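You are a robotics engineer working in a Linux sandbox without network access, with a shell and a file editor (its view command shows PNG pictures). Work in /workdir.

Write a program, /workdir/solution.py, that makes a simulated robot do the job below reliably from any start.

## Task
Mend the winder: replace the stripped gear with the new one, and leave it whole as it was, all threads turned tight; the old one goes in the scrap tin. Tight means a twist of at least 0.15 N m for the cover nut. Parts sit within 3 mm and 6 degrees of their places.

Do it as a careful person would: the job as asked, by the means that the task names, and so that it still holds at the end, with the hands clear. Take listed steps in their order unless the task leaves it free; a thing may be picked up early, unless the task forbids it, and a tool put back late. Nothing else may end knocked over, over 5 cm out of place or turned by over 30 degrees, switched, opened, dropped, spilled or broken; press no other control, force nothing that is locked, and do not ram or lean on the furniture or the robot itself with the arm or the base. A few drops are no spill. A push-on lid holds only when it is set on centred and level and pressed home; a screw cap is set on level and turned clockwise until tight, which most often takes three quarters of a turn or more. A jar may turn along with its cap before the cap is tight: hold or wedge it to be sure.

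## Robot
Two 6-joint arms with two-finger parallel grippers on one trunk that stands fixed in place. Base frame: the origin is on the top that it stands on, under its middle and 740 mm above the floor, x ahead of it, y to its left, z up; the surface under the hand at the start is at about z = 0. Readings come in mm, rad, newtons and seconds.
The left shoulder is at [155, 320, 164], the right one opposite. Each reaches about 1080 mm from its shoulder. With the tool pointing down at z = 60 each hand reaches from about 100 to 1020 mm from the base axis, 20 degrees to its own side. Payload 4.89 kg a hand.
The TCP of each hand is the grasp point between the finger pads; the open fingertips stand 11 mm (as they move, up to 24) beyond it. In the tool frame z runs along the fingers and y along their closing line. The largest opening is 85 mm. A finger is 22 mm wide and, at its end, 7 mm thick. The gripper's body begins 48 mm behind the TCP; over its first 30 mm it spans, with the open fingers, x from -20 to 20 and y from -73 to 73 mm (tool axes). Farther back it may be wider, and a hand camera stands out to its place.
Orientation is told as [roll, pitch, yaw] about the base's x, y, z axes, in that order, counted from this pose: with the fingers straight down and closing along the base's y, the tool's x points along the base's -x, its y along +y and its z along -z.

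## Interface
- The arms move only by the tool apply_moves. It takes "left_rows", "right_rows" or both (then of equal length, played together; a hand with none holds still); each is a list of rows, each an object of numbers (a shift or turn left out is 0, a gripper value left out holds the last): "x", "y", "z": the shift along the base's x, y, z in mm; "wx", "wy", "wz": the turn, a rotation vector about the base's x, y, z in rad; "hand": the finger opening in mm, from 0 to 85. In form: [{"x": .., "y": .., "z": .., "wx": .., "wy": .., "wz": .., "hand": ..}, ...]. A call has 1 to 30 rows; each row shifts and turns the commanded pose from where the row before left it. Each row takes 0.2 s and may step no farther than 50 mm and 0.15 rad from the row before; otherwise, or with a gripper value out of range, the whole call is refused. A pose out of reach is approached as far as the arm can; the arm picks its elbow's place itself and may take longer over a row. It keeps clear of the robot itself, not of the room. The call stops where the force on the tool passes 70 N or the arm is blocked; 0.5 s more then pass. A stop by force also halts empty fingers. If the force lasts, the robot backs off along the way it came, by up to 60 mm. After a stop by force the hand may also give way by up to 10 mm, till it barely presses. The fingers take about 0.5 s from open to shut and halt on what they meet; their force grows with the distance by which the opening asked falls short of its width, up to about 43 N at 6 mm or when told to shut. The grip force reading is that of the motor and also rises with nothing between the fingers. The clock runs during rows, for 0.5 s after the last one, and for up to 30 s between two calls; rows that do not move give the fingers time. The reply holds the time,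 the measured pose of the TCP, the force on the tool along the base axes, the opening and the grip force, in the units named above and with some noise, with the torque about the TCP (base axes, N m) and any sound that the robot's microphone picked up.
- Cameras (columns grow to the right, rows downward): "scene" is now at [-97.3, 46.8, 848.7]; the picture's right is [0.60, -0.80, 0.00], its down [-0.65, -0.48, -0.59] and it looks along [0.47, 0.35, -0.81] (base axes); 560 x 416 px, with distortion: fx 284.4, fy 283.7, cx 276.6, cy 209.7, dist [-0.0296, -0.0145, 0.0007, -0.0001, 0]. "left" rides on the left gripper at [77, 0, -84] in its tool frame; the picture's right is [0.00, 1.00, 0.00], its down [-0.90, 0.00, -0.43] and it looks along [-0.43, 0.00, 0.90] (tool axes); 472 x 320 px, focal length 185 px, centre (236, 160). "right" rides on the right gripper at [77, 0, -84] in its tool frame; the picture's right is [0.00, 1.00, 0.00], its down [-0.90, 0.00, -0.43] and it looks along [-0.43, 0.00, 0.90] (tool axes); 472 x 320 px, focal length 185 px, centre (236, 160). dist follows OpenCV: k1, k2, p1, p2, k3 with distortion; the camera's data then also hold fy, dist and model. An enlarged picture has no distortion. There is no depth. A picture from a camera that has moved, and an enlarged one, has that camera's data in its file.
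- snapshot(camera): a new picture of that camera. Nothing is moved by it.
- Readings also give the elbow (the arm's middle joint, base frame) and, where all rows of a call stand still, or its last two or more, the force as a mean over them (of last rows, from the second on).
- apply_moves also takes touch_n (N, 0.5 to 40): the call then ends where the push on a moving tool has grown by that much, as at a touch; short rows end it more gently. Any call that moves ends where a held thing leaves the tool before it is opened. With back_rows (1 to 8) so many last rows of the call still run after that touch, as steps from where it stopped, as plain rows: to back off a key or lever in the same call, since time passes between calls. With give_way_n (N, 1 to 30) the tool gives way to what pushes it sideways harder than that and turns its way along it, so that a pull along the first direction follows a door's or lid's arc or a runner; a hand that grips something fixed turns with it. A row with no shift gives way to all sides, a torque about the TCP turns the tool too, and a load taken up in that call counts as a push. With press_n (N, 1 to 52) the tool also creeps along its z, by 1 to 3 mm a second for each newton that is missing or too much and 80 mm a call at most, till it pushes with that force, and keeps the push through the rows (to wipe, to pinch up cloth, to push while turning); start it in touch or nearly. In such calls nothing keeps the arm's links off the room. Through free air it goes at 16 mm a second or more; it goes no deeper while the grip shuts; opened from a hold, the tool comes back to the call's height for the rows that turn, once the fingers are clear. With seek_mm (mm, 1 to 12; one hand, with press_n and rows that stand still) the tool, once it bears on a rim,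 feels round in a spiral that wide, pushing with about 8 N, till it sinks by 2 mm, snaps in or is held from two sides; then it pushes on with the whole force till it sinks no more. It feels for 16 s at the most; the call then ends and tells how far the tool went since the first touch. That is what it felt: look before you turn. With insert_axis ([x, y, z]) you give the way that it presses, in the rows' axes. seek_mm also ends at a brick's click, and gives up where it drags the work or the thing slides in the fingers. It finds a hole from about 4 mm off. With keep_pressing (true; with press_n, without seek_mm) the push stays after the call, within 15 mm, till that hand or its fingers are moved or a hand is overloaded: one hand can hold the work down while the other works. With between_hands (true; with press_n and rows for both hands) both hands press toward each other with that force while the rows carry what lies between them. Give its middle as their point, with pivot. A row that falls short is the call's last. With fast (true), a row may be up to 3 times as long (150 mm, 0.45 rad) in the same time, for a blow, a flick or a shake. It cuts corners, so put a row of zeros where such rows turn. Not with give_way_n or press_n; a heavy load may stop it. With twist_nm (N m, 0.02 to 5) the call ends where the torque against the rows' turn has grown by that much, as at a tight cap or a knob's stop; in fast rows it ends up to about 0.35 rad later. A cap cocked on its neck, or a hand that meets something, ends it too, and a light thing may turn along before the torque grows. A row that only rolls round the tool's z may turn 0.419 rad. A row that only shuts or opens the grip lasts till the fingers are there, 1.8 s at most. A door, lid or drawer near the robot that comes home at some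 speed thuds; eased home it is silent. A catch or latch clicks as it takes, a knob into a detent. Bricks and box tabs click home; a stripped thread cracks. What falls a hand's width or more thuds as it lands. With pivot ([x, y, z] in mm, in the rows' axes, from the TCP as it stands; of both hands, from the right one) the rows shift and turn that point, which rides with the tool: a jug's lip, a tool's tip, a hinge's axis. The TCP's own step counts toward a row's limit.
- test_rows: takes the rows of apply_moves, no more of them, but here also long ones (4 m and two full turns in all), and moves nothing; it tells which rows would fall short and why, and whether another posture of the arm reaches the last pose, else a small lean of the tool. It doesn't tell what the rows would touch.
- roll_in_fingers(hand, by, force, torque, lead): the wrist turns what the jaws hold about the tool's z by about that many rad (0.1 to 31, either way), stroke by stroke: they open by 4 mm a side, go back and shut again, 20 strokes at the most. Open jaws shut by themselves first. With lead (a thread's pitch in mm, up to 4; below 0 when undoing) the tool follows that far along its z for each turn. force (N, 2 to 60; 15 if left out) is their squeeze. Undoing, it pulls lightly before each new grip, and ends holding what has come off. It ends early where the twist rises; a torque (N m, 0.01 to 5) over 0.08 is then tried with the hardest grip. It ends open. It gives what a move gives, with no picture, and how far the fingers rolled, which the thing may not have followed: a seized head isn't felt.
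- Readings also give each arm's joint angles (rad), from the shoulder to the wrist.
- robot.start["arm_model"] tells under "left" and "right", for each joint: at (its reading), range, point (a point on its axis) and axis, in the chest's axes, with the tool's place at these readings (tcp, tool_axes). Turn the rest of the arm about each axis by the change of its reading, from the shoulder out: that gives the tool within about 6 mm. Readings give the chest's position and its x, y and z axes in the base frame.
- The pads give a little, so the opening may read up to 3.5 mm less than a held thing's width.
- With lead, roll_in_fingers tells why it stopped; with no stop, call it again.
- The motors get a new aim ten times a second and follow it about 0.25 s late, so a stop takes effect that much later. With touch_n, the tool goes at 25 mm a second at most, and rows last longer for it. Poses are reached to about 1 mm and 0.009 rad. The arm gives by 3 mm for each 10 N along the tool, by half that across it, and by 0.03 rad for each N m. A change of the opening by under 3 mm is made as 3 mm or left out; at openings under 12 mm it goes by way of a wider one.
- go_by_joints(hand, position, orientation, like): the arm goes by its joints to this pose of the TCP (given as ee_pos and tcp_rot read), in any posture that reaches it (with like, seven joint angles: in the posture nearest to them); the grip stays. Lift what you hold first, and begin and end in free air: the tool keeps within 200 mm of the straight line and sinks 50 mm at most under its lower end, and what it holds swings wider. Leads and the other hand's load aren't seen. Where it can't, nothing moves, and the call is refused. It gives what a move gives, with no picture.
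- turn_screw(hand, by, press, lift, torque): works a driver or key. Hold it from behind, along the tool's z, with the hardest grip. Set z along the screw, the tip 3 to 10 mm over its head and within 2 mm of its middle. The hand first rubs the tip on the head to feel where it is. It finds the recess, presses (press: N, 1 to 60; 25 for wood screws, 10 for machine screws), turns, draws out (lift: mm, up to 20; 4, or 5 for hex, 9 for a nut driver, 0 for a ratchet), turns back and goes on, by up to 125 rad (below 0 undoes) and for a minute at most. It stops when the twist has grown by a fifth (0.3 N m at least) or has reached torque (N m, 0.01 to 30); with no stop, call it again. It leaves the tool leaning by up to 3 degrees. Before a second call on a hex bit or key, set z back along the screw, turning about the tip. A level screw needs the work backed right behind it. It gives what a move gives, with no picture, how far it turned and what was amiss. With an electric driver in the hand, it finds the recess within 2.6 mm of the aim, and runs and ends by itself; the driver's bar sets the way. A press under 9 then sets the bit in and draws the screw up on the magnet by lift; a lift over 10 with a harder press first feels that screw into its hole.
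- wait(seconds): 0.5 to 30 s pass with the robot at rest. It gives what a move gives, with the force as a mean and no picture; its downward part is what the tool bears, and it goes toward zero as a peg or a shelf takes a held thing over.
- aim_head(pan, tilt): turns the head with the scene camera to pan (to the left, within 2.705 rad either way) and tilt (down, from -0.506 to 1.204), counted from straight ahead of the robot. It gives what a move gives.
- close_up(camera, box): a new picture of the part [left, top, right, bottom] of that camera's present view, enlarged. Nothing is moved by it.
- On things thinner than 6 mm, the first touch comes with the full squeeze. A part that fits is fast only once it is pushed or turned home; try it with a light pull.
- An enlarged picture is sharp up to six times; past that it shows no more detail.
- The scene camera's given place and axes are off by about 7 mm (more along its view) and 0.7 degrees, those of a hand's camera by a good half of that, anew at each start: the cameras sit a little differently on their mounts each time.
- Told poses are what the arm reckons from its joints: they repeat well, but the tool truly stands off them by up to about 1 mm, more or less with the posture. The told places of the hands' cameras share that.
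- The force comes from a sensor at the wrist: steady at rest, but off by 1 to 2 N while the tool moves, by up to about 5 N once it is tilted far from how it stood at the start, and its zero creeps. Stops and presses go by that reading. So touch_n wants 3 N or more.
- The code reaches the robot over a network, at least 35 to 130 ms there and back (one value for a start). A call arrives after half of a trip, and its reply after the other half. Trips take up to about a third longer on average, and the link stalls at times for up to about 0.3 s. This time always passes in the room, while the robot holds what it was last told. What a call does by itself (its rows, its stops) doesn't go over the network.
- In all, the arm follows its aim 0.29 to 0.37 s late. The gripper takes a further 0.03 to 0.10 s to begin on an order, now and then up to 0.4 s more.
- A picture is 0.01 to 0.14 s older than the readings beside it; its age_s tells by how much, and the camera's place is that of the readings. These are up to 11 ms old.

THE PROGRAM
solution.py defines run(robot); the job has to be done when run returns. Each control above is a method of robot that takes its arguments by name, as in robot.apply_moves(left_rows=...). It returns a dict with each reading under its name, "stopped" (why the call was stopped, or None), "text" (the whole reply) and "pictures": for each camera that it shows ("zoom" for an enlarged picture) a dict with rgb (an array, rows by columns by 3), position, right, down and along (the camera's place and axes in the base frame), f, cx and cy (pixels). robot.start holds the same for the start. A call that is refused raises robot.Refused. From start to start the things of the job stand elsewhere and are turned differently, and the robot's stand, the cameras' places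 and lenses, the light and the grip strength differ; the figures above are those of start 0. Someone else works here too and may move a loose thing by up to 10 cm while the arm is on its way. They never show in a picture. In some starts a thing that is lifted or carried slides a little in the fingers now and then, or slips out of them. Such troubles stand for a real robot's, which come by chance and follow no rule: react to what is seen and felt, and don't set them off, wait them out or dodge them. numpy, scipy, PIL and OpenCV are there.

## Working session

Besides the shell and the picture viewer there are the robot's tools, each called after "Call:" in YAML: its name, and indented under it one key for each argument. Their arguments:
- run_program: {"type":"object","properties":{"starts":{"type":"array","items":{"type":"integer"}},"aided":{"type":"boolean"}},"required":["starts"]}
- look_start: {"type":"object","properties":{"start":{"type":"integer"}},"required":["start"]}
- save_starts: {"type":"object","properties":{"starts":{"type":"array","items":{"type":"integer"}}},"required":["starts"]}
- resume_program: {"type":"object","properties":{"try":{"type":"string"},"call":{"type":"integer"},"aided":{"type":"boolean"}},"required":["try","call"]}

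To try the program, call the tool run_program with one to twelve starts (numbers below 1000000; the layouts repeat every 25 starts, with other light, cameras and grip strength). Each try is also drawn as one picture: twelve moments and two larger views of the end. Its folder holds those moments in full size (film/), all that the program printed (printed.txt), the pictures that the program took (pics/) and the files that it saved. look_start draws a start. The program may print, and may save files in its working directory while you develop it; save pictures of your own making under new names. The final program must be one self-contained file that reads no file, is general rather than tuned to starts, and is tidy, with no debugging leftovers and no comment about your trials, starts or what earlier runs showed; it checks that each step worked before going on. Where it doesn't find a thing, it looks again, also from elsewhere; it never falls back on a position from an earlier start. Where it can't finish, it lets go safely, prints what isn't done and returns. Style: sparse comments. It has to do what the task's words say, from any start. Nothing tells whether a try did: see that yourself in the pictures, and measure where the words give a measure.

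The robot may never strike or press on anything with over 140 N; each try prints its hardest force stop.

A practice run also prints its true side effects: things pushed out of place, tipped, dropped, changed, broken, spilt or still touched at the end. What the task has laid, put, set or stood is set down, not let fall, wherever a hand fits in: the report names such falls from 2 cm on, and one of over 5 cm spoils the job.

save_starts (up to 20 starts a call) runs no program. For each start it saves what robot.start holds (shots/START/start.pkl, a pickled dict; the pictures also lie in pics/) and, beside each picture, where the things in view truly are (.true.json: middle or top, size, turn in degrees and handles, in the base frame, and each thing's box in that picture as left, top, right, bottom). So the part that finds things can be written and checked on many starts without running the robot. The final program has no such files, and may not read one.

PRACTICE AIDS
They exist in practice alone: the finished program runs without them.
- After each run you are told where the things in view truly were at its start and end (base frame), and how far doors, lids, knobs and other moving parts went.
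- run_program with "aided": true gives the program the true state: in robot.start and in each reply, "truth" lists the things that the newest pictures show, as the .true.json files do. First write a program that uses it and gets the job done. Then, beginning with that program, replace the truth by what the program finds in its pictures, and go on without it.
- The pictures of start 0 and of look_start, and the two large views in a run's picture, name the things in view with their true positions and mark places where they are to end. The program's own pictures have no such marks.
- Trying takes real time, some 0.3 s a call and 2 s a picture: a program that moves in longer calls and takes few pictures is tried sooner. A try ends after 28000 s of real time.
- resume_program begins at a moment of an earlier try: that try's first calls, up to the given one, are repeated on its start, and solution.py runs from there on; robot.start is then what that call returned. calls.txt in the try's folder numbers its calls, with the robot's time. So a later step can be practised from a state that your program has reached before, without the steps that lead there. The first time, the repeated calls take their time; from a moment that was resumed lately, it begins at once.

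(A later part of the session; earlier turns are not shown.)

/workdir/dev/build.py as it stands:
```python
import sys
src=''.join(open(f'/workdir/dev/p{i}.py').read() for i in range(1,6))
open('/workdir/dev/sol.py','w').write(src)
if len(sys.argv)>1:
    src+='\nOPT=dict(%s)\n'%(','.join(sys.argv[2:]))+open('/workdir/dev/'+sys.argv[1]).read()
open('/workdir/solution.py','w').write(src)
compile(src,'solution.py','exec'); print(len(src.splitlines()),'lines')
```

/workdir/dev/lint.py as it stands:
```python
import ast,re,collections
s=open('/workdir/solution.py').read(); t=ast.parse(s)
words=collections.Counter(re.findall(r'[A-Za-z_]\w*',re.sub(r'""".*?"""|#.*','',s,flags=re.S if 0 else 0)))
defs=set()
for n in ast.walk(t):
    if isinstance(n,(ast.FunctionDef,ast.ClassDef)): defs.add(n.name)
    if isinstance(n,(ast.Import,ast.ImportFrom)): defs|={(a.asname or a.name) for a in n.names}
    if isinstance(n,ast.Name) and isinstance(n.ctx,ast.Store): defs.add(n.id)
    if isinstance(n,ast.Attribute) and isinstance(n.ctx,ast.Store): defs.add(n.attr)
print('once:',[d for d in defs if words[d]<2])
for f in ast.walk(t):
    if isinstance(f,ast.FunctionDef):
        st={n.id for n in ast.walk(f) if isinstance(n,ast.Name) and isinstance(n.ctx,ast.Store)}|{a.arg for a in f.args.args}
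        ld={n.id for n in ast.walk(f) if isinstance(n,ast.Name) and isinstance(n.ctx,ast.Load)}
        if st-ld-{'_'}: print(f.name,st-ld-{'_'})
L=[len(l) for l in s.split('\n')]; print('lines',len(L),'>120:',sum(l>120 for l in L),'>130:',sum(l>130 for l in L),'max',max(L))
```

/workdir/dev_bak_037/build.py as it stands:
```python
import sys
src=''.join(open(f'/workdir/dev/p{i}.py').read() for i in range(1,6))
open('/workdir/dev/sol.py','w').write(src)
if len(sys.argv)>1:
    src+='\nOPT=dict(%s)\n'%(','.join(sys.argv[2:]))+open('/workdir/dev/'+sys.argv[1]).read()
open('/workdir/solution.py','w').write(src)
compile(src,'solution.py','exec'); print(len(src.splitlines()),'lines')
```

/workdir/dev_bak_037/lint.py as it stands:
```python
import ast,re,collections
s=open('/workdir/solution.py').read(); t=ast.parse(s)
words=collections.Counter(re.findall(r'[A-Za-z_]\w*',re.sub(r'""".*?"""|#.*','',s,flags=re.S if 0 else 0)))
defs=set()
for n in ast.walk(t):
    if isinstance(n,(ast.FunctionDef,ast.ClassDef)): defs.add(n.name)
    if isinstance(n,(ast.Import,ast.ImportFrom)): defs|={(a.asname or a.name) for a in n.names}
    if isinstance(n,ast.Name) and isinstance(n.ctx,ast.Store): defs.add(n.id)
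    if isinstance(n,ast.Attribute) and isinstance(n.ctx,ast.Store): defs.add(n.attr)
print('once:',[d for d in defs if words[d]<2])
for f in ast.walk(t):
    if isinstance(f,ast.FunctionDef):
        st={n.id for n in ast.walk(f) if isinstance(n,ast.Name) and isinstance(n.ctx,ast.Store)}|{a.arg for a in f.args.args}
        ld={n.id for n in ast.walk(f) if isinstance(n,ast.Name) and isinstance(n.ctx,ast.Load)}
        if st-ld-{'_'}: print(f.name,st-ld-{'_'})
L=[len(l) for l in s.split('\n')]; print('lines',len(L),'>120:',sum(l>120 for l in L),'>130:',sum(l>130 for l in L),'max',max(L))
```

```bash
cd /workdir/dev; python3 build.py; python3 lint.py; cd ..; cp -r dev dev_bak_037; cp solution.py solution_037.py; tail -5 solution.py; wc solution.py; grep -n "open(\|pickle\|truth" solution.py
```

```text
1704 lines
once: ['run']
lines 1705 >120: 0 >130: 0 max 120
            steps.pop(0)
        print("The winder is mended.")
    except (Snag, robot.Refused) as snag:
        print(f"Stopped, because {snag}. Not done: " + "; ".join(step[0] for step in steps) + ".")
    mender.withdraw()
 1704 10207 82399 solution.py
```

Call:
run_program:
  starts: [60003,61008,62009,63011,64012,65013,66020,67022,68000,69005,70016,71024]

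```text
start 60003: the program ran to its end; ended at 647 s after 400 calls; force stops 0; side effects: none; picture: runs/037_start60003/film.png
truly, at the start (base frame, mm): crank wheel middle [310.0, 120.0, 46.0], turned -90.0 degrees; spindle pinion middle [310.0, 240.0, 43.0], turned -90.0 degrees; gear middle [172.0, 91.0, 11.0], turned 41.0 degrees; gear cover middle [310.0, 218.0, 55.0], turned -90.0 degrees; cover nut middle [256.0, 200.0, 58.0], turned -90.0 degrees; cover nut middle [364.0, 200.0, 58.0], turned -90.0 degrees; winding core middle [310.0, 240.0, 91.0], turned -90.0 degrees; stripped gear middle [310.0, 200.0, 31.0], turned -90.0 degrees; scrap tin top [411.0, 450.0, 4.0], turned -61.0 degrees; leaflet middle [626.0, 176.0, 133.0], turned -89.0 degrees; ball winder middle [310.0, 185.0, 55.0], turned -90.0 degrees; scrap tin middle [411.0, 450.0, 12.0], turned -61.0 degrees; practice yarn middle [690.0, 550.0, 44.0], turned -76.0 degrees
truly, at the end (base frame, mm): crank wheel middle [308.0, 118.0, 46.0], turned -89.0 degrees; gear middle [308.0, 198.0, 31.0], turned 24.0 degrees; gear cover middle [307.0, 216.0, 54.0], turned -90.0 degrees; cover nut middle [254.0, 198.0, 58.0], turned 60.0 degrees; cover nut middle [362.0, 199.0, 58.0], turned 118.0 degrees; winding core middle [307.0, 238.0, 91.0], turned -89.0 degrees; stripped gear middle [407.0, 448.0, 15.0], turned -45.0 degrees; scrap tin top [411.0, 450.0, 4.0], turned -61.0 degrees; ball winder middle [308.0, 184.0, 55.0], turned -90.0 degrees; scrap tin middle [411.0, 450.0, 12.0], turned -61.0 degrees; leaflet middle [626.0, 176.0, 133.0], turned -89.0 degrees; spares box middle [690.0, -370.0, 60.0], turned -93.0 degrees
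A cover nut is tightened to 0.40 N m.
Setback: the nut did not catch its thread.
A cover nut is tightened to 0.36 N m.
The winder is mended.

start 61008: the program ran to its end; ended at 558 s after 357 calls; force stops 0; side effects: none; picture: runs/037_start61008/film.png
truly, at the start (base frame, mm): crank wheel middle [310.0, 170.0, 46.0], turned -90.0 degrees; spindle pinion middle [310.0, 290.0, 43.0], turned -90.0 degrees; gear middle [277.0, 18.0, 11.0], turned -109.0 degrees; gear cover middle [310.0, 268.0, 55.0], turned -90.0 degrees; cover nut middle [256.0, 250.0, 58.0], turned -90.0 degrees; cover nut middle [364.0, 250.0, 58.0], turned -90.0 degrees; winding core middle [310.0, 290.0, 91.0], turned -90.0 degrees; stripped gear middle [310.0, 250.0, 31.0], turned -90.0 degrees; ball winder middle [310.0, 235.0, 55.0], turned -90.0 degrees; leaflet middle [575.0, 261.0, 133.0], turned -70.0 degrees; practice yarn middle [690.0, 600.0, 44.0], turned -76.0 degrees; scrap tin middle [273.0, 520.0, 12.0], turned -80.0 degrees; spares box middle [690.0, 790.0, 60.0], turned -86.0 degrees
truly, at the end (base frame, mm): crank wheel middle [310.0, 170.0, 46.0], turned -90.0 degrees; gear middle [310.0, 249.0, 31.0], turned -139.0 degrees; gear cover middle [310.0, 266.0, 54.0], turned -90.0 degrees; cover nut middle [256.0, 249.0, 58.0], turned 31.0 degrees; cover nut middle [364.0, 250.0, 58.0], turned -23.0 degrees; winding core middle [310.0, 289.0, 91.0], turned -90.0 degrees; stripped gear middle [275.0, 519.0, 15.0], turned 2.0 degrees; scrap tin top [273.0, 520.0, 4.0], turned -80.0 degrees; ball winder middle [310.0, 235.0, 55.0], turned -90.0 degrees; leaflet middle [575.0, 261.0, 133.0], turned -70.0 degrees; scrap tin middle [273.0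, 520.0, 12.0], turned -80.0 degrees; spares box middle [690.0, -320.0, 60.0], turned -93.0 degrees
A cover nut is tightened to 0.35 N m.
A cover nut is tightened to 0.38 N m.
The winder is mended.

start 62009: the program ran to its end; ended at 624 s after 423 calls; force stops 0; side effects: none; picture: runs/037_start62009/film.png
truly, at the start (base frame, mm): crank wheel middle [260.0, 170.0, 46.0], turned -90.0 degrees; gear middle [153.0, -7.0, 11.0], turned 17.0 degrees; gear cover middle [260.0, 267.0, 55.0], turned -90.0 degrees; cover nut middle [206.0, 250.0, 58.0], turned -90.0 degrees; cover nut middle [314.0, 250.0, 58.0], turned -90.0 degrees; winding core middle [260.0, 290.0, 91.0], turned -90.0 degrees; stripped gear middle [260.0, 250.0, 31.0], turned -90.0 degrees; scrap tin top [346.0, 498.0, 4.0], turned -52.0 degrees; practice yarn middle [640.0, 600.0, 44.0], turned -76.0 degrees; spares box middle [640.0, 790.0, 60.0], turned -86.0 degrees; leaflet middle [550.0, 265.0, 133.0], turned -89.0 degrees; scrap tin middle [346.0, 498.0, 12.0], turned -52.0 degrees; ball winder middle [260.0, 235.0, 55.0], turned -90.0 degrees
truly, at the end (base frame, mm): crank wheel middle [260.0, 170.0, 46.0], turned -90.0 degrees; gear middle [260.0, 249.0, 31.0], turned 2.0 degrees; gear cover middle [259.0, 267.0, 54.0], turned -90.0 degrees; cover nut middle [205.0, 249.0, 58.0], turned -78.0 degrees; cover nut middle [313.0, 250.0, 58.0], turned 32.0 degrees; winding core middle [260.0, 289.0, 91.0], turned -90.0 degrees; stripped gear middle [344.0, 497.0, 15.0], turned -45.0 degrees; scrap tin top [346.0, 498.0, 4.0], turned -52.0 degrees; ball winder middle [259.0, 235.0, 55.0], turned -90.0 degrees; leaflet middle [550.0, 265.0, 133.0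], turned -89.0 degrees; spares box middle [640.0, -320.0, 60.0], turned -93.0 degrees; scrap tin middle [346.0, 498.0, 12.0], turned -52.0 degrees
A cover nut is tightened to 0.40 N m.
A cover nut is tightened to 0.49 N m.
The winder is mended.

start 63011: the program ran to its end; ended at 572 s after 352 calls; force stops 0; side effects: none; picture: runs/037_start63011/film.png
truly, at the start (base frame, mm): crank wheel middle [310.0, 170.0, 46.0], turned -90.0 degrees; gear middle [319.0, 34.0, 11.0], turned 54.0 degrees; gear cover middle [310.0, 268.0, 55.0], turned -90.0 degrees; cover nut middle [256.0, 250.0, 58.0], turned -90.0 degrees; cover nut middle [364.0, 250.0, 58.0], turned -90.0 degrees; winding core middle [310.0, 290.0, 91.0], turned -90.0 degrees; stripped gear middle [310.0, 250.0, 31.0], turned -90.0 degrees; scrap tin top [389.0, 516.0, 4.0], turned -88.0 degrees; leaflet middle [585.0, 103.0, 133.0], turned -74.0 degrees; ball winder middle [310.0, 235.0, 55.0], turned -90.0 degrees; scrap tin middle [389.0, 516.0, 12.0], turned -88.0 degrees; practice yarn middle [690.0, 600.0, 44.0], turned -76.0 degrees
truly, at the end (base frame, mm): crank wheel middle [309.0, 170.0, 46.0], turned -90.0 degrees; gear middle [309.0, 249.0, 31.0], turned 40.0 degrees; gear cover middle [310.0, 267.0, 55.0], turned -90.0 degrees; cover nut middle [255.0, 249.0, 58.0], turned 32.0 degrees; cover nut middle [363.0, 250.0, 58.0], turned 58.0 degrees; winding core middle [309.0, 290.0, 91.0], turned -90.0 degrees; stripped gear middle [386.0, 514.0, 15.0], turned -44.0 degrees; scrap tin top [389.0, 516.0, 4.0], turned -88.0 degrees; ball winder middle [309.0, 235.0, 55.0], turned -90.0 degrees; scrap tin middle [389.0, 516.0, 12.0], turned -88.0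 degrees; leaflet middle [585.0, 103.0, 133.0], turned -74.0 degrees; spares box middle [690.0, -320.0, 60.0], turned -93.0 degrees
A cover nut is tightened to 0.36 N m.
A cover nut is tightened to 0.34 N m.
The winder is mended.

start 64012: the program ran to its end; ended at 651 s after 446 calls; force stops 0; side effects: none; picture: runs/037_start64012/film.png
truly, at the start (base frame, mm): crank wheel middle [260.0, 170.0, 46.0], turned -90.0 degrees; gear middle [359.0, 36.0, 11.0], turned -49.0 degrees; gear cover middle [260.0, 267.0, 55.0], turned -90.0 degrees; cover nut middle [206.0, 250.0, 58.0], turned -90.0 degrees; cover nut middle [314.0, 250.0, 58.0], turned -90.0 degrees; winding core middle [260.0, 290.0, 91.0], turned -90.0 degrees; stripped gear middle [260.0, 250.0, 31.0], turned -90.0 degrees; scrap tin top [263.0, 483.0, 4.0], turned -98.0 degrees; practice yarn middle [640.0, 600.0, 44.0], turned -76.0 degrees; spares box middle [640.0, 790.0, 60.0], turned -86.0 degrees; leaflet middle [564.0, 282.0, 133.0], turned -92.0 degrees; scrap tin middle [263.0, 483.0, 12.0], turned -98.0 degrees; ball winder middle [260.0, 235.0, 55.0], turned -90.0 degrees
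truly, at the end (base frame, mm): crank wheel middle [259.0, 170.0, 46.0], turned -90.0 degrees; gear middle [259.0, 250.0, 31.0], turned -79.0 degrees; gear cover middle [259.0, 269.0, 54.0], turned -90.0 degrees; cover nut middle [205.0, 250.0, 58.0], turned -8.0 degrees; cover nut middle [313.0, 251.0, 58.0], turned 12.0 degrees; winding core middle [259.0, 290.0, 91.0], turned -87.0 degrees; stripped gear middle [265.0, 483.0, 15.0], turned 0.0 degrees; scrap tin top [263.0, 483.0, 4.0], turned -98.0 degrees; ball winder middle [259.0, 236.0, 55.0], turned -90.0 degrees; leaflet middle [564.0, 282.0, 133.0], turned -92.0 degrees; scrap tin middle [263.0, 483.0, 12.0], turned -98.0 degrees; spares box middle [640.0, -320.0, 60.0], turned -93.0 degrees
A cover nut is tightened to 0.30 N m.
A cover nut is tightened to 0.41 N m.
The winder is mended.

start 65013: the program ran to its end; ended at 599 s after 397 calls; force stops 0; side effects: none; picture: runs/037_start65013/film.png
truly, at the start (base frame, mm): crank wheel middle [310.0, 120.0, 46.0], turned -90.0 degrees; gear middle [241.0, -91.0, 11.0], turned 15.0 degrees; gear cover middle [310.0, 218.0, 55.0], turned -90.0 degrees; cover nut middle [256.0, 200.0, 58.0], turned -90.0 degrees; cover nut middle [364.0, 200.0, 58.0], turned -90.0 degrees; winding core middle [310.0, 240.0, 91.0], turned -90.0 degrees; stripped gear middle [310.0, 200.0, 31.0], turned -90.0 degrees; practice yarn middle [690.0, 550.0, 44.0], turned -76.0 degrees; spares box middle [690.0, 740.0, 60.0], turned -86.0 degrees; leaflet middle [579.0, 189.0, 133.0], turned -75.0 degrees; ball winder middle [310.0, 185.0, 55.0], turned -90.0 degrees; scrap tin middle [250.0, 402.0, 12.0], turned -97.0 degrees
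truly, at the end (base frame, mm): crank wheel middle [309.0, 120.0, 46.0], turned -90.0 degrees; gear middle [309.0, 201.0, 31.0], turned 20.0 degrees; gear cover middle [309.0, 218.0, 55.0], turned -90.0 degrees; cover nut middle [255.0, 200.0, 58.0], turned 31.0 degrees; cover nut middle [363.0, 200.0, 58.0], turned 62.0 degrees; winding core middle [309.0, 241.0, 91.0], turned -97.0 degrees; stripped gear middle [249.0, 401.0, 15.0], turned 0.0 degrees; scrap tin top [250.0, 402.0, 4.0], turned -97.0 degrees; ball winder middle [309.0, 186.0, 55.0], turned -90.0 degrees; scrap tin middle [250.0, 402.0, 12.0], turned -97.0 degrees; leaflet middle [579.0, 189.0, 133.0], turned -75.0 degrees; spares box middle [690.0, -370.0, 60.0], turned -93.0 degrees
Setback: the new gear left the fingers.
A cover nut is tightened to 0.32 N m.
A cover nut is tightened to 0.33 N m.
The winder is mended.

start 66020: the program ran to its end; ended at 570 s after 373 calls; force stops 0; side effects: none; picture: runs/037_start66020/film.png
truly, at the start (base frame, mm): crank wheel middle [310.0, 120.0, 46.0], turned -90.0 degrees; spindle pinion middle [310.0, 240.0, 43.0], turned -90.0 degrees; gear middle [253.0, -64.0, 11.0], turned 119.0 degrees; gear cover middle [310.0, 217.0, 55.0], turned -90.0 degrees; cover nut middle [256.0, 200.0, 58.0], turned -90.0 degrees; cover nut middle [364.0, 200.0, 58.0], turned -90.0 degrees; winding core middle [310.0, 240.0, 91.0], turned -90.0 degrees; stripped gear middle [310.0, 200.0, 31.0], turned -90.0 degrees; scrap tin top [400.0, 496.0, 4.0], turned -75.0 degrees; ball winder middle [310.0, 185.0, 55.0], turned -90.0 degrees; scrap tin middle [400.0, 496.0, 12.0], turned -75.0 degrees; leaflet middle [630.0, 223.0, 133.0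], turned -98.0 degrees; practice yarn middle [690.0, 550.0, 44.0], turned -76.0 degrees; spares box middle [690.0, 740.0, 60.0], turned -86.0 degrees
truly, at the end (base frame, mm): crank wheel middle [309.0, 120.0, 46.0], turned -90.0 degrees; gear middle [309.0, 200.0, 31.0], turned 104.0 degrees; gear cover middle [308.0, 217.0, 54.0], turned -90.0 degrees; cover nut middle [255.0, 200.0, 58.0], turned 57.0 degrees; cover nut middle [363.0, 200.0, 58.0], turned 57.0 degrees; winding core middle [308.0, 239.0, 91.0], turned -97.0 degrees; stripped gear middle [397.0, 495.0, 15.0], turned -45.0 degrees; scrap tin top [400.0, 496.0, 4.0], turned -75.0 degrees; ball winder middle [309.0, 185.0, 55.0], turned -90.0 degrees; leaflet middle [630.0, 223.0, 133.0], turned -98.0 degrees; spares box middle [690.0, -370.0, 60.0], turned -93.0 degrees; scrap tin middle [400.0, 496.0, 12.0], turned -75.0 degrees
Setback: the cover left the fingers.
A cover nut is tightened to 0.34 N m.
A cover nut is tightened to 0.34 N m.
The winder is mended.

start 67022: the program ran to its end; ended at 548 s after 357 calls; force stops 0; side effects: none; picture: runs/037_start67022/film.png
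truly, at the start (base frame, mm): crank wheel middle [310.0, 120.0, 46.0], turned -90.0 degrees; spindle pinion middle [310.0, 240.0, 43.0], turned -90.0 degrees; gear middle [457.0, 154.0, 11.0], turned -12.0 degrees; gear cover middle [310.0, 217.0, 55.0], turned -90.0 degrees; cover nut middle [256.0, 200.0, 58.0], turned -90.0 degrees; cover nut middle [364.0, 200.0, 58.0], turned -90.0 degrees; winding core middle [310.0, 240.0, 91.0], turned -90.0 degrees; stripped gear middle [310.0, 200.0, 31.0], turned -90.0 degrees; scrap tin top [275.0, 458.0, 4.0], turned -86.0 degrees; scrap tin middle [275.0, 458.0, 12.0], turned -86.0 degrees; leaflet middle [627.0, 81.0, 133.0], turned -93.0 degrees; ball winder middle [310.0, 185.0, 55.0], turned -90.0 degrees; practice yarn middle [690.0, 550.0, 44.0], turned -76.0 degrees
truly, at the end (base frame, mm): crank wheel middle [309.0, 121.0, 46.0], turned -90.0 degrees; gear middle [309.0, 201.0, 31.0], turned -72.0 degrees; gear cover middle [309.0, 219.0, 54.0], turned -90.0 degrees; cover nut middle [255.0, 200.0, 58.0], turned 22.0 degrees; cover nut middle [363.0, 201.0, 58.0], turned 66.0 degrees; winding core middle [309.0, 241.0, 91.0], turned -89.0 degrees; stripped gear middle [279.0, 456.0, 15.0], turned 0.0 degrees; scrap tin top [275.0, 458.0, 4.0], turned -86.0 degrees; ball winder middle [309.0, 186.0, 55.0], turned -90.0 degrees; scrap tin middle [275.0, 458.0, 12.0], turned -86.0 degrees; spares box middle [690.0, -370.0, 60.0], turned -93.0 degrees; leaflet middle [627.0, 81.0, 133.0], turned -93.0 degrees
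A cover nut is tightened to 0.36 N m.
A cover nut is tightened to 0.36 N m.
The winder is mended.

start 68000: the program ran to its end; ended at 582 s after 365 calls; force stops 0; side effects: none; picture: runs/037_start68000/film.png
truly, at the start (base frame, mm): crank wheel middle [310.0, 170.0, 46.0], turned -90.0 degrees; spindle pinion middle [310.0, 290.0, 43.0], turned -90.0 degrees; gear middle [363.0, 36.0, 11.0], turned 36.0 degrees; gear cover middle [310.0, 267.0, 55.0], turned -90.0 degrees; cover nut middle [256.0, 250.0, 58.0], turned -90.0 degrees; cover nut middle [364.0, 250.0, 58.0], turned -90.0 degrees; winding core middle [310.0, 290.0, 91.0], turned -90.0 degrees; stripped gear middle [310.0, 250.0, 31.0], turned -90.0 degrees; scrap tin top [346.0, 542.0, 4.0], turned -62.0 degrees; scrap tin middle [346.0, 542.0, 12.0], turned -62.0 degrees; practice yarn middle [690.0, 600.0, 44.0], turned -76.0 degrees; ball winder middle [310.0, 235.0, 55.0], turned -90.0 degrees; leaflet middle [632.0, 275.0, 133.0], turned -92.0 degrees; spares box middle [690.0, 790.0, 60.0], turned -86.0 degrees
truly, at the end (base frame, mm): crank wheel middle [309.0, 171.0, 46.0], turned -90.0 degrees; gear middle [309.0, 251.0, 31.0], turned 20.0 degrees; gear cover middle [310.0, 269.0, 55.0], turned -90.0 degrees; cover nut middle [255.0, 251.0, 58.0], turned 33.0 degrees; cover nut middle [363.0, 251.0, 58.0], turned 67.0 degrees; winding core middle [309.0, 291.0, 91.0], turned -83.0 degrees; stripped gear middle [347.0, 542.0, 15.0], turned -45.0 degrees; scrap tin top [346.0, 542.0, 4.0], turned -62.0 degrees; ball winder middle [309.0, 237.0, 55.0], turned -90.0 degrees; leaflet middle [632.0, 275.0, 133.0], turned -92.0 degrees; scrap tin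 middle [346.0, 542.0, 12.0], turned -62.0 degrees; spares box middle [690.0, -320.0, 60.0], turned -93.0 degrees
A cover nut is tightened to 0.36 N m.
A cover nut is tightened to 0.43 N m.
The winder is mended.

start 69005: the program ran to its end; ended at 580 s after 361 calls; force stops 0; side effects: none; picture: runs/037_start69005/film.png
truly, at the start (base frame, mm): crank wheel middle [310.0, 70.0, 46.0], turned -90.0 degrees; spindle pinion middle [310.0, 190.0, 43.0], turned -90.0 degrees; gear middle [181.0, -79.0, 11.0], turned 135.0 degrees; gear cover middle [310.0, 167.0, 55.0], turned -90.0 degrees; cover nut middle [256.0, 150.0, 58.0], turned -90.0 degrees; cover nut middle [364.0, 150.0, 58.0], turned -90.0 degrees; winding core middle [310.0, 190.0, 91.0], turned -90.0 degrees; stripped gear middle [310.0, 150.0, 31.0], turned -90.0 degrees; scrap tin top [365.0, 361.0, 4.0], turned -83.0 degrees; ball winder middle [310.0, 135.0, 55.0], turned -90.0 degrees; leaflet middle [634.0, 183.0, 133.0], turned -88.0 degrees; spares box middle [690.0, 690.0, 60.0], turned -86.0 degrees; practice yarn middle [690.0, 500.0, 44.0], turned -76.0 degrees
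truly, at the end (base frame, mm): crank wheel middle [310.0, 70.0, 46.0], turned -90.0 degrees; gear middle [310.0, 150.0, 31.0], turned 121.0 degrees; gear cover middle [310.0, 167.0, 54.0], turned -90.0 degrees; cover nut middle [256.0, 150.0, 58.0], turned 9.0 degrees; cover nut middle [364.0, 150.0, 58.0], turned 31.0 degrees; winding core middle [310.0, 190.0, 91.0], turned -91.0 degrees; stripped gear middle [368.0, 361.0, 15.0], turned -45.0 degrees; scrap tin top [365.0, 361.0, 4.0], turned -83.0 degrees; ball winder middle [310.0, 135.0, 55.0], turned -90.0 degrees; scrap tin middle [365.0, 361.0, 12.0], turned -83.0 degrees; leaflet middle [634.0, 183.0, 133.0], turned -88.0 degrees; spares box middle [690.0, -420.0, 60.0], turned -93.0 degrees
A cover nut is tightened to 0.36 N m.
A cover nut is tightened to 0.34 N m.
The winder is mended.

start 70016: the program ran to its end; ended at 638 s after 416 calls; force stops 0; side effects: none; picture: runs/037_start70016/film.png
truly, at the start (base frame, mm): crank wheel middle [310.0, 120.0, 46.0], turned -90.0 degrees; spindle pinion middle [310.0, 240.0, 43.0], turned -90.0 degrees; gear middle [209.0, -7.0, 11.0], turned -34.0 degrees; gear cover middle [310.0, 217.0, 55.0], turned -90.0 degrees; cover nut middle [256.0, 200.0, 58.0], turned -90.0 degrees; cover nut middle [364.0, 200.0, 58.0], turned -90.0 degrees; winding core middle [310.0, 240.0, 91.0], turned -90.0 degrees; stripped gear middle [310.0, 200.0, 31.0], turned -90.0 degrees; scrap tin top [423.0, 439.0, 4.0], turned -60.0 degrees; scrap tin middle [423.0, 439.0, 12.0], turned -60.0 degrees; leaflet middle [611.0, 92.0, 133.0], turned -83.0 degrees; practice yarn middle [690.0, 550.0, 44.0], turned -76.0 degrees; ball winder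 middle [310.0, 185.0, 55.0], turned -90.0 degrees
truly, at the end (base frame, mm): crank wheel middle [309.0, 120.0, 46.0], turned -90.0 degrees; gear middle [309.0, 200.0, 31.0], turned -53.0 degrees; gear cover middle [309.0, 218.0, 54.0], turned -90.0 degrees; cover nut middle [255.0, 200.0, 58.0], turned 69.0 degrees; cover nut middle [363.0, 200.0, 58.0], turned 161.0 degrees; winding core middle [309.0, 241.0, 91.0], turned 10.0 degrees; stripped gear middle [422.0, 440.0, 15.0], turned -45.0 degrees; scrap tin top [423.0, 439.0, 4.0], turned -60.0 degrees; ball winder middle [309.0, 186.0, 55.0], turned -90.0 degrees; scrap tin middle [423.0, 439.0, 12.0], turned -60.0 degrees; leaflet middle [611.0, 92.0, 133.0], turned -83.0 degrees; spares box middle [690.0, -370.0, 60.0], turned -93.0 degrees
A cover nut is tightened to 0.51 N m.
A cover nut is tightened to 0.36 N m.
Setback: the core left the fingers.
The winder is mended.

start 71024: the program ran to its end; ended at 568 s after 368 calls; force stops 0; side effects: none; picture: runs/037_start71024/film.png
truly, at the start (base frame, mm): crank wheel middle [310.0, 120.0, 46.0], turned -90.0 degrees; spindle pinion middle [310.0, 240.0, 43.0], turned -90.0 degrees; gear middle [82.0, 195.0, 11.0], turned -124.0 degrees; gear cover middle [310.0, 218.0, 55.0], turned -90.0 degrees; cover nut middle [256.0, 200.0, 58.0], turned -90.0 degrees; cover nut middle [364.0, 200.0, 58.0], turned -90.0 degrees; winding core middle [310.0, 240.0, 91.0], turned -90.0 degrees; stripped gear middle [310.0, 200.0, 31.0], turned -90.0 degrees; scrap tin top [326.0, 523.0, 4.0], turned -89.0 degrees; leaflet middle [635.0, 214.0, 133.0], turned -89.0 degrees; ball winder middle [310.0, 185.0, 55.0], turned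 -90.0 degrees; scrap tin middle [326.0, 523.0, 12.0], turned -89.0 degrees; practice yarn middle [690.0, 550.0, 44.0], turned -76.0 degrees; spares box middle [690.0, 740.0, 60.0], turned -86.0 degrees
truly, at the end (base frame, mm): crank wheel middle [311.0, 121.0, 46.0], turned -90.0 degrees; gear middle [310.0, 200.0, 31.0], turned -139.0 degrees; gear cover middle [311.0, 217.0, 54.0], turned -90.0 degrees; cover nut middle [256.0, 200.0, 58.0], turned 58.0 degrees; cover nut middle [364.0, 200.0, 58.0], turned 75.0 degrees; winding core middle [311.0, 241.0, 91.0], turned -90.0 degrees; stripped gear middle [327.0, 523.0, 15.0], turned -45.0 degrees; scrap tin top [326.0, 523.0, 4.0], turned -89.0 degrees; ball winder middle [310.0, 186.0, 55.0], turned -90.0 degrees; leaflet middle [635.0, 214.0, 133.0], turned -89.0 degrees; spares box middle [690.0, -370.0, 60.0], turned -93.0 degrees; scrap tin middle [326.0, 523.0, 12.0], turned -89.0 degrees
A cover nut is tightened to 0.38 N m.
A cover nut is tightened to 0.42 N m.
The winder is mended.
```

```bash
cd /workdir/runs; for d in 034_start125 034_start127 034_start128 034_start130 034_start132 034_start134 034_start136 034_start137; do echo "== $d"; grep -E "< (take|park|line_up|bring|sight|check_hold|offer|set_down|close_on) core" $d/log.txt | sed -E 's/\[\(.*//' | cut -c1-170; done
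```

```text
== 034_start125
  23.0 c20     < sight core True at [310.1 289.8  52. ] y-0 t0 ERR [ 0.1 -0.2  0. ] true y0 t0 
  24.2 c23     < sight core True at [310.2 289.8  52. ] y-0 t0 ERR [ 0.2 -0.2  0. ] true y0 t0 
  25.4 c24   < line_up core  at [310.2 289.8  52. ] y-0 t0 ERR [ 0.2 -0.2  0. ] true y0 t0  
  31.2 c26   < close_on core  at [310.2 289.8  52. ] y-0 t0 ERR [ 0.2 -0.2  0. ] true y0 t0  
  49.2 c38   < take core  at [309.6 290.   75.4] y-0 t0 ERR [-0.4 -0.  23.4] true y0 t0  
  49.2 c39     < check_hold core True at [309.7 289.3  75.4] y-0 t0 ERR [-0.3 -0.8 -0.6] true y0 t1 
  60.8 c45   < set_down core  at [130.  129.6   0. ] y-0 t0 ERR [-180.  -160.4  -76. ] true y0 t1  
  60.8 c46     < sight core True at [130.6 130.2   0. ] y-0 t0 ERR [0.6 0.2 0. ] true y0 t0 
  60.8 c46   < park core  at [130.6 130.2   0. ] y-0 t0 ERR [0.6 0.2 0. ] true y0 t0  
 509.7 c309     < sight core True at [130.5 130.4   0. ] y-0 t0 ERR [0.5 0.4 0. ] true y0 t0 
 511.9 c312     < sight core True at [130.4 130.3   0. ] y-0 t0 ERR [0.4 0.3 0. ] true y0 t0 
 513.0 c313   < line_up core  at [130.4 130.3   0. ] y-0 t0 ERR [0.4 0.3 0. ] true y0 t0  
 518.8 c315   < close_on core  at [130.4 130.3   0. ] y-0 t0 ERR [0.4 0.3 0. ] true y0 t0  
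 520.5 c316   < take core  at [130.2 129.7  19.8] y-0 t0 ERR [ 0.2 -0.3 19.8] true y0 t0  
 527.0 c321     < check_hold core True at [309.9 289.8  76.1] y-0 t0 ERR [-0.2 -0.1  0.1] true y0 t0 
 527.0 c321   < bring core  at [309.9 289.8  76.1] y-0 t0 ERR [-0.2 -0.1  0.1] true y0 t0  
 530.4 c323   < offer core  at [310.2 289.4  53.1] y0 t0 ERR [  0.3  -0.5 -22.9] true y0 t0  
 537.8 c331     < sight core True at [310.4 289.8  52. ] y0 t0 ERR [ 0.4 -0.2  0. ] true y1 t0 
 543.6 c341     < sight core True at [310.7 290.   52. ] y0 t0 ERR [0.7 0.  0. ] true y1 t0 
== 034_start127
  24.0 c20     < sight core True at [259.9 289.4  52. ] y0 t0 ERR [-0.1 -0.6  0. ] true y0 t0 
  26.2 c24     < sight core True at [259.7 289.3  52. ] y0 t0 ERR [-0.3 -0.7  0. ] true y0 t0 
  27.2 c25   < line_up core  at [259.7 289.3  52. ] y0 t0 ERR [-0.3 -0.7  0. ] true y0 t0  
  32.5 c27   < close_on core  at [259.7 289.3  52. ] y0 t0 ERR [-0.3 -0.7  0. ] true y0 t0  
  50.4 c39   < take core  at [259.8 289.3  75.9] y0 t0 ERR [-0.3 -0.7 23.9] true y0 t0  
  50.4 c40     < check_hold core True at [259.5 289.9  75.9] y0 t0 ERR [-0.5 -0.  -0.1] true y0 t0 
  62.4 c46   < set_down core  at [259.5 -30.9   0. ] y0 t0 ERR [  -0.5 -320.9  -76. ] true y0 t0  
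  62.4 c47     < sight core True at [259.7 -31.6   0. ] y0 t0 ERR [-0.3 -0.6  0. ] true y0 t0 
  62.4 c47   < park core  at [259.7 -31.6   0. ] y0 t0 ERR [-0.3 -0.6  0. ] true y0 t0  
 548.2 c385     < sight core True at [259.6 -31.6   0. ] y0 t0 ERR [-0.4 -0.6  0. ] true y0 t0 
 549.2 c387     < sight core True at [259.6 -31.6   0. ] y0 t0 ERR [-0.4 -0.6  0. ] true y0 t0 
 550.2 c388   < line_up core  at [259.6 -31.6   0. ] y0 t0 ERR [-0.4 -0.6  0. ] true y0 t0  
 556.0 c390   < close_on core  at [259.6 -31.6   0. ] y0 t0 ERR [-0.4 -0.6  0. ] true y0 t0  
 557.8 c391   < take core  at [259.  -31.6  20.1] y0 t0 ERR [-1.  -0.6 20.1] true y0 t0  
 564.9 c396     < check_hold core True at [259.  290.   76.2] y0 t0 ERR [0.  0.  0.2] true y0 t0 
 564.9 c396   < bring core  at [259.  290.   76.2] y0 t0 ERR [0.  0.  0.2] true y0 t0  
 568.1 c398   < offer core  at [258.9 289.1  53.3] y0 t0 ERR [ -0.   -0.9 -22.7] true y0 t0  
 577.5 c408     < sight core True at [259.4 288.8  52. ] y0 t0 ERR [-0.6 -0.2  0. ] true y0 t0 
 582.6 c418     < sight core True at [259.2 289.   52. ] y-0 t0 ERR [-0.8  0.   0. ] true y0 t0 
== 034_start128
  40.5 c28     < sight core True at [309.7 239.8  52. ] y-0 t0 ERR [-0.3 -0.2  0. ] true y0 t0 
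  41.7 c31     < sight core True at [309.6 239.7  52. ] y-0 t0 ERR [-0.4 -0.3  0. ] true y0 t0 
  42.9 c32   < line_up core  at [309.6 239.7  52. ] y-0 t0 ERR [-0.4 -0.3  0. ] true y0 t0  
  48.2 c34   < close_on core  at [309.6 239.7  52. ] y-0 t0 ERR [-0.4 -0.3  0. ] true y0 t0  
  67.3 c47   < take core  at [309.7 239.7  75.3] y-0 t0 ERR [-0.3 -0.3 23.3] true y0 t0  
  67.3 c48     < check_hold core True at [309.6 239.8  75.3] y-0 t0 ERR [-0.4 -0.2 -0.7] true y0 t0 
  79.6 c54   < set_down core  at [310.2 -79.8   0. ] y-0 t0 ERR [   0.2 -319.8  -76. ] true y0 t0  
  79.6 c55     < sight core True at [309.9 -80.2   0. ] y-0 t0 ERR [-1.1 -0.2  0. ] true y0 t0 
  79.6 c55   < park core  at [309.9 -80.2   0. ] y-0 t0 ERR [-1.1 -0.2  0. ] true y0 t0  
 536.0 c319     < sight core True at [309.9 -80.1   0. ] y-0 t0 ERR [-1.1 -0.1  0. ] true y0 t0 
 538.3 c322     < sight core True at [309.9 -80.1   0. ] y-0 t0 ERR [-1.1 -0.1  0. ] true y0 t0 
 539.4 c323   < line_up core  at [309.9 -80.1   0. ] y-0 t0 ERR [-1.1 -0.1  0. ] true y0 t0  
 545.1 c325   < close_on core  at [309.9 -80.1   0. ] y-0 t0 ERR [-1.1 -0.1  0. ] true y0 t0  
 546.9 c326   < take core  at [309.8 -80.3  20.3] y-0 t0 ERR [-1.2 -0.3 20.3] true y0 t0  
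 554.1 c331     < check_hold core True at [310.  240.4  75.9] y-0 t0 ERR [ 0.   0.4 -0.1] true y0 t0 
 554.1 c331   < bring core  at [310.  240.4  75.9] y-0 t0 ERR [ 0.   0.4 -0.1] true y0 t0  
 557.6 c333   < offer core  at [309.3 239.8  53.2] y-0 t0 ERR [ -0.7  -0.2 -22.8] true y0 t0  
 567.4 c343     < sight core True at [308.9 239.8  52. ] y-0 t0 ERR [-0.1 -0.2  0. ] true y0 t0 
 573.2 c353     < sight core True at [309.1 239.8  52. ] y-0 t0 ERR [ 0.1 -0.2  0. ] true y0 t0 
== 034_start130
  23.4 c20     < sight core True at [310.8 189.8  52. ] y0 t0 ERR [ 0.8 -0.2  0. ] true y0 t0 
  24.4 c23     < sight core True at [310.9 189.8  52. ] y0 t0 ERR [ 0.9 -0.2  0. ] true y0 t0 
  25.5 c24   < line_up core  at [310.9 189.8  52. ] y0 t0 ERR [ 0.9 -0.2  0. ] true y0 t0  
  30.8 c26   < close_on core  at [310.9 189.8  52. ] y0 t0 ERR [ 0.9 -0.2  0. ] true y0 t0  
  47.6 c38   < take core  at [310.6 189.9  75.5] y0 t0 ERR [ 0.6 -0.1 23.5] true y0 t0  
  47.6 c39     < check_hold core True at [310.3 189.6  75.5] y0 t0 ERR [ 0.3 -0.5 -0.5] true y0 t1 
  58.6 c45   < set_down core  at [130.9 129.5   0. ] y0 t0 ERR [-179.1  -60.5  -76. ] true y0 t1  
  58.6 c46     < sight core True at [131.6 129.7   0. ] y0 t0 ERR [ 0.6 -0.3  0. ] true y9 t0 
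  58.6 c46   < park core  at [131.6 129.7   0. ] y0 t0 ERR [ 0.6 -0.3  0. ] true y9 t0  
 496.3 c315     < sight core True at [131.3 129.8   0. ] y0 t0 ERR [ 0.3 -0.2  0. ] true y9 t0 
 497.3 c317     < sight core True at [131.3 129.8   0. ] y0 t0 ERR [ 0.3 -0.2  0. ] true y9 t0 
 498.3 c318   < line_up core  at [131.3 129.8   0. ] y0 t0 ERR [ 0.3 -0.2  0. ] true y9 t0  
 503.8 c320   < close_on core  at [131.3 129.8   0. ] y0 t0 ERR [ 0.3 -0.2  0. ] true y9 t0  
 505.5 c321   < take core  at [131.2 130.   20.3] y0 t0 ERR [ 0.2 -0.  20.3] true y9 t0  
 511.5 c326     < check_hold core True at [311.2 189.9  76.6] y0 t0 ERR [ 0.2 -0.2  0.6] true y9 t0 
 511.5 c326   < bring core  at [311.2 189.9  76.6] y0 t0 ERR [ 0.2 -0.2  0.6] true y9 t0  
 514.8 c328   < offer core  at [310.2 190.4  53.5] y0 t0 ERR [ -0.8   0.3 -22.5] true y9 t0  
 523.0 c337     < sight core True at [310.5 190.2  52. ] y0 t0 ERR [0.5 0.2 0. ] true y12 t0 
 528.7 c347     < sight core True at [310.3 190.3  52. ] y-0 t0 ERR [0.3 0.3 0. ] true y12 t0 
== 034_start132
  39.9 c28     < sight core True at [259.4 290.   52. ] y-0 t0 ERR [-0.6  0.   0. ] true y0 t0 
  41.0 c31     < sight core True at [259.4 290.1  52. ] y-0 t0 ERR [-0.6  0.1  0. ] true y0 t0 
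  42.1 c32   < line_up core  at [259.4 290.1  52. ] y-0 t0 ERR [-0.6  0.1  0. ] true y0 t0  
  47.9 c34   < close_on core  at [259.4 290.1  52. ] y-0 t0 ERR [-0.6  0.1  0. ] true y0 t0  
  66.2 c46   < take core  at [258.9 289.6  75.7] y-0 t0 ERR [-1.1 -0.3 23.7] true y0 t0  
  66.2 c47     < check_hold core True at [259.6 289.4  75.7] y-0 t0 ERR [-0.5 -0.5 -0.3] true y0 t0 
  77.3 c53   < set_down core  at [420.2 190.5   0. ] y-0 t0 ERR [160.2 -99.5 -76. ] true y0 t0  
  77.3 c54     < sight core True at [419.7 190.6   0. ] y-0 t0 ERR [-0.3 -0.4  0. ] true y0 t0 
  77.3 c54   < park core  at [419.7 190.6   0. ] y-0 t0 ERR [-0.3 -0.4  0. ] true y0 t0  
 579.5 c393     < sight core True at [419.3 190.5   0. ] y-0 t0 ERR [-0.7 -0.5  0. ] true y0 t0 
 581.7 c396     < sight core True at [419.5 190.2   0. ] y-0 t0 ERR [-0.5 -0.8  0. ] true y0 t0 
 582.7 c397   < line_up core  at [419.5 190.2   0. ] y-0 t0 ERR [-0.5 -0.8  0. ] true y0 t0  
 587.8 c399   < close_on core  at [419.5 190.2   0. ] y-0 t0 ERR [-0.5 -0.8  0. ] true y0 t0  
 589.5 c400   < take core  at [419.8 190.2  20.2] y-0 t0 ERR [-0.2 -0.8 20.2] true y0 t0  
 595.6 c405     < check_hold core True at [259.1 291.5  76.1] y-0 t0 ERR [0.  0.6 0.1] true y0 t0 
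 595.6 c405   < bring core  at [259.1 291.5  76.1] y-0 t0 ERR [0.  0.6 0.1] true y0 t0  
 599.0 c407   < offer core  at [258.9 290.7  53.2] y-0 t0 ERR [ -0.2  -0.2 -22.8] true y0 t0  
 607.4 c416     < sight core True at [258.2 290.5  52. ] y-0 t0 ERR [-0.8 -0.5  0. ] true y0 t0 
 612.5 c426     < sight core True at [258.7 290.9  52. ] y-0 t0 ERR [-0.3 -0.1  0. ] true y0 t0 
== 034_start134
  23.5 c20     < sight core True at [261.7 290.   52. ] y0 t0 ERR [1.7 0.  0. ] true y0 t0 
  24.7 c23     < sight core True at [261.7 290.1  52. ] y0 t0 ERR [1.7 0.1 0. ] true y0 t0 
  27.0 c25   < line_up core  at [261.7 290.1  52. ] y0 t0 ERR [1.7 0.1 0. ] true y0 t0  
  32.6 c27   < close_on core  at [261.7 290.1  52. ] y0 t0 ERR [1.7 0.1 0. ] true y0 t0  
  50.4 c39   < take core  at [261.4 290.   75.8] y0 t0 ERR [ 1.4 -0.  23.8] true y0 t0  
  50.4 c40     < check_hold core True at [261.  288.9  75.8] y0 t0 ERR [ 0.  -1.  -0.2] true y0 t2 
  63.0 c46   < set_down core  at [302.5 -30.5   0. ] y0 t0 ERR [  41.5 -320.5  -76. ] true y0 t2  
  63.0 c47     < sight core True at [303.9 -29.9   0. ] y0 t0 ERR [ 1.9 -0.9  0. ] true y0 t0 
  63.0 c47   < park core  at [303.9 -29.9   0. ] y0 t0 ERR [ 1.9 -0.9  0. ] true y0 t0  
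 570.3 c393     < sight core True at [303.5 -29.9   0. ] y0 t0 ERR [ 1.5 -0.9  0. ] true y0 t0 
 572.5 c396     < sight core True at [303.8 -29.7   0. ] y0 t0 ERR [ 1.8 -0.7  0. ] true y0 t0 
 573.5 c397   < line_up core  at [303.8 -29.7   0. ] y0 t0 ERR [ 1.8 -0.7  0. ] true y0 t0  
 578.8 c399   < close_on core  at [303.8 -29.7   0. ] y0 t0 ERR [ 1.8 -0.7  0. ] true y0 t0  
 580.5 c400   < take core  at [303.6 -29.4  20. ] y0 t0 ERR [ 1.6 -0.4 20. ] true y0 t0  
 587.6 c405     < check_hold core True at [261.5 287.8  75.7] y1 t0 ERR [ 0.5 -0.3  0.7] true y0 t0 
 587.6 c405   < bring core  at [261.5 287.8  75.7] y1 t0 ERR [ 0.5 -0.3  0.7] true y0 t0  
 599.4 c415   < offer core  at [261.4 289.9  54.4] y1 t0 ERR [  0.4   1.8 -20.6] true y0 t0  
 608.9 c425     < sight core True at [261.8 289.6  52. ] y1 t0 ERR [ 1.8 -0.4  0. ] true y0 t0 
 614.0 c435     < sight core True at [261.1 289.1  52. ] y1 t0 ERR [ 1.1 -0.9  0. ] true y0 t0 
== 034_start136
  24.8 c20     < sight core True at [310.5 290.6  52. ] y0 t0 ERR [0.5 0.6 0. ] true y0 t0 
  26.1 c23     < sight core True at [310.5 290.5  52. ] y0 t0 ERR [0.5 0.5 0. ] true y0 t0 
  27.4 c24   < line_up core  at [310.5 290.5  52. ] y0 t0 ERR [0.5 0.5 0. ] true y0 t0  
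  33.2 c26   < close_on core  at [310.5 290.5  52. ] y0 t0 ERR [0.5 0.5 0. ] true y0 t0  
  52.1 c38   < take core  at [310.6 290.3  75.7] y0 t0 ERR [ 0.6  0.3 23.7] true y0 t0  
  52.1 c39     < check_hold core True at [310.8 289.8  75.7] y0 t0 ERR [-0.2 -0.3 -0.3] true y0 t1 
  59.0 c44     < check_hold core False at [130.7 130.7  45. ] y0 t0 ERR [-0.3  0.6 45. ] true y-3 t0 
  65.6 c47     < check_hold core False at [130.3 130.6 125.1] y0 t0 ERR [ 0.3  0.5 45.1] true y-3 t0 
  71.4 c52     < check_hold core False at [150.5  30.2  45.1] y0 t0 ERR [ 0.5  0.1 45.1] true y-3 t0 
  78.1 c55     < check_hold core False at [149.9  30.7 124.8] y0 t0 ERR [-0.1  0.6 44.8] true y-3 t0 
  83.9 c60     < check_hold core False at [190.3 -29.4  45.1] y0 t0 ERR [ 0.3  0.5 45.1] true y-3 t0 
  90.6 c63     < check_hold core False at [190.3 -29.5 125.1] y0 t0 ERR [ 0.3  0.4 45.1] true y-3 t0 
  96.7 c68     < check_hold core False at [231.5 -89.7  45.1] y0 t0 ERR [ 0.5  0.2 45.1] true y-3 t0 
 103.6 c71     < check_hold core False at [231.3 -89.9 125.1] y0 t0 ERR [ 0.3  0.  45.1] true y-3 t0 
 109.5 c76     < check_hold core False at [ 270.4 -150.9   48.7] y0 t1 ERR [ 0.5  0.5 48.7] true y-4 t0 
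 662.5 c400     < sight core True at [ 263.1 -152.     0. ] y0 t0 ERR [1.1 0.  0. ] true y-4 t0 
 663.7 c402     < sight core True at [ 263.1 -152.     0. ] y0 t0 ERR [ 1.1 -0.   0. ] true y-4 t0 
 664.9 c403   < line_up core  at [ 263.1 -152.     0. ] y0 t0 ERR [ 1.1 -0.   0. ] true y-4 t0  
 671.1 c406   < close_on core  at [ 263.1 -152.     0. ] y0 t0 ERR [ 1.1 -0.   0. ] true y-4 t0  
 672.9 c407   < take core  at [ 263.  -151.9   19.7] y0 t0 ERR [ 1.   0.1 19.7] true y-4 t0  
 681.1 c412     < check_hold core True at [310.5 290.   76.3] y0 t0 ERR [ 0.7 -0.2  0.3] true y-4 t0 
 681.1 c412   < bring core  at [310.5 290.   76.3] y0 t0 ERR [ 0.7 -0.2  0.3] true y-4 t0  
 684.7 c414   < offer core  at [311.2 289.9  53.1] y0 t0 ERR [  1.3  -0.1 -22.9] true y-4 t0  
 693.8 c423     < sight core True at [310.7 290.7  52. ] y0 t0 ERR [0.7 0.7 0. ] true y-4 t0 
 700.0 c433     < sight core True at [311.1 290.3  52. ] y0 t0 ERR [1.1 0.3 0. ] true y-4 t0 
== 034_start137
  23.1 c20     < sight core True at [259.2 290.3  52. ] y-0 t0 ERR [-0.8  0.3  0. ] true y0 t0 
  24.3 c23     < sight core True at [259.2 290.2  52. ] y-0 t0 ERR [-0.8  0.2  0. ] true y0 t0 
  25.6 c24   < line_up core  at [259.2 290.2  52. ] y-0 t0 ERR [-0.8  0.2  0. ] true y0 t0  
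  30.8 c26   < close_on core  at [259.2 290.2  52. ] y-0 t0 ERR [-0.8  0.2  0. ] true y0 t0  
  50.3 c39   < take core  at [259.6 289.9  76.2] y-0 t0 ERR [-0.4 -0.1 24.2] true y0 t0  
  50.3 c40     < check_hold core True at [260.  289.3  76.2] y-0 t0 ERR [-1.1 -0.8 -0.8] true y0 t1 
  62.6 c46   < set_down core  at [218.5 -30.2   0. ] y-0 t0 ERR [ -42.5 -320.2  -77. ] true y0 t1  
  62.6 c47     < sight core True at [218.6 -29.5   0. ] y-0 t0 ERR [-0.4  0.5  0. ] true y0 t0 
  62.6 c47   < park core  at [218.6 -29.5   0. ] y-0 t0 ERR [-0.4  0.5  0. ] true y0 t0  
 598.4 c398     < sight core False at [218.6 -29.5   0. ] y-0 t0 ERR [43.6 30.5  0. ] true y0 t0 
 600.1 c401     < sight core True at [173.6 -59.7   0. ] y-0 t0 ERR [-1.4  0.3  0. ] true y0 t0 
 602.1 c404     < sight core True at [174.3 -59.5   0. ] y-0 t0 ERR [-0.7  0.5  0. ] true y0 t0 
 603.2 c406     < sight core True at [174.2 -59.5   0. ] y-0 t0 ERR [-0.8  0.5  0. ] true y0 t0 
 604.4 c407   < line_up core  at [174.2 -59.5   0. ] y-0 t0 ERR [-0.8  0.5  0. ] true y0 t0  
 609.9 c409   < close_on core  at [174.2 -59.5   0. ] y-0 t0 ERR [-0.8  0.5  0. ] true y0 t0  
 611.7 c410   < take core  at [173.9 -59.4  19.9] y-0 t0 ERR [-1.2  0.6 19.9] true y0 t0  
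 619.2 c415     < check_hold core True at [259.1 291.1  75.6] y-0 t0 ERR [0.1 0.3 0.6] true y0 t0 
 619.2 c415   < bring core  at [259.1 291.1  75.6] y-0 t0 ERR [0.1 0.3 0.6] true y0 t0  
 622.7 c417   < offer core  at [259.2 289.6  53.5] y-0 t0 ERR [  0.3  -1.5 -21.5] true y0 t0  
 632.5 c427     < sight core True at [258.8 290.1  52. ] y-0 t0 ERR [-1.2  0.1  0. ] true y0 t0 
 637.8 c437     < sight core True at [259.3 290.1  52. ] y-0 t0 ERR [-0.7  0.1  0. ] true y0 t0 
```

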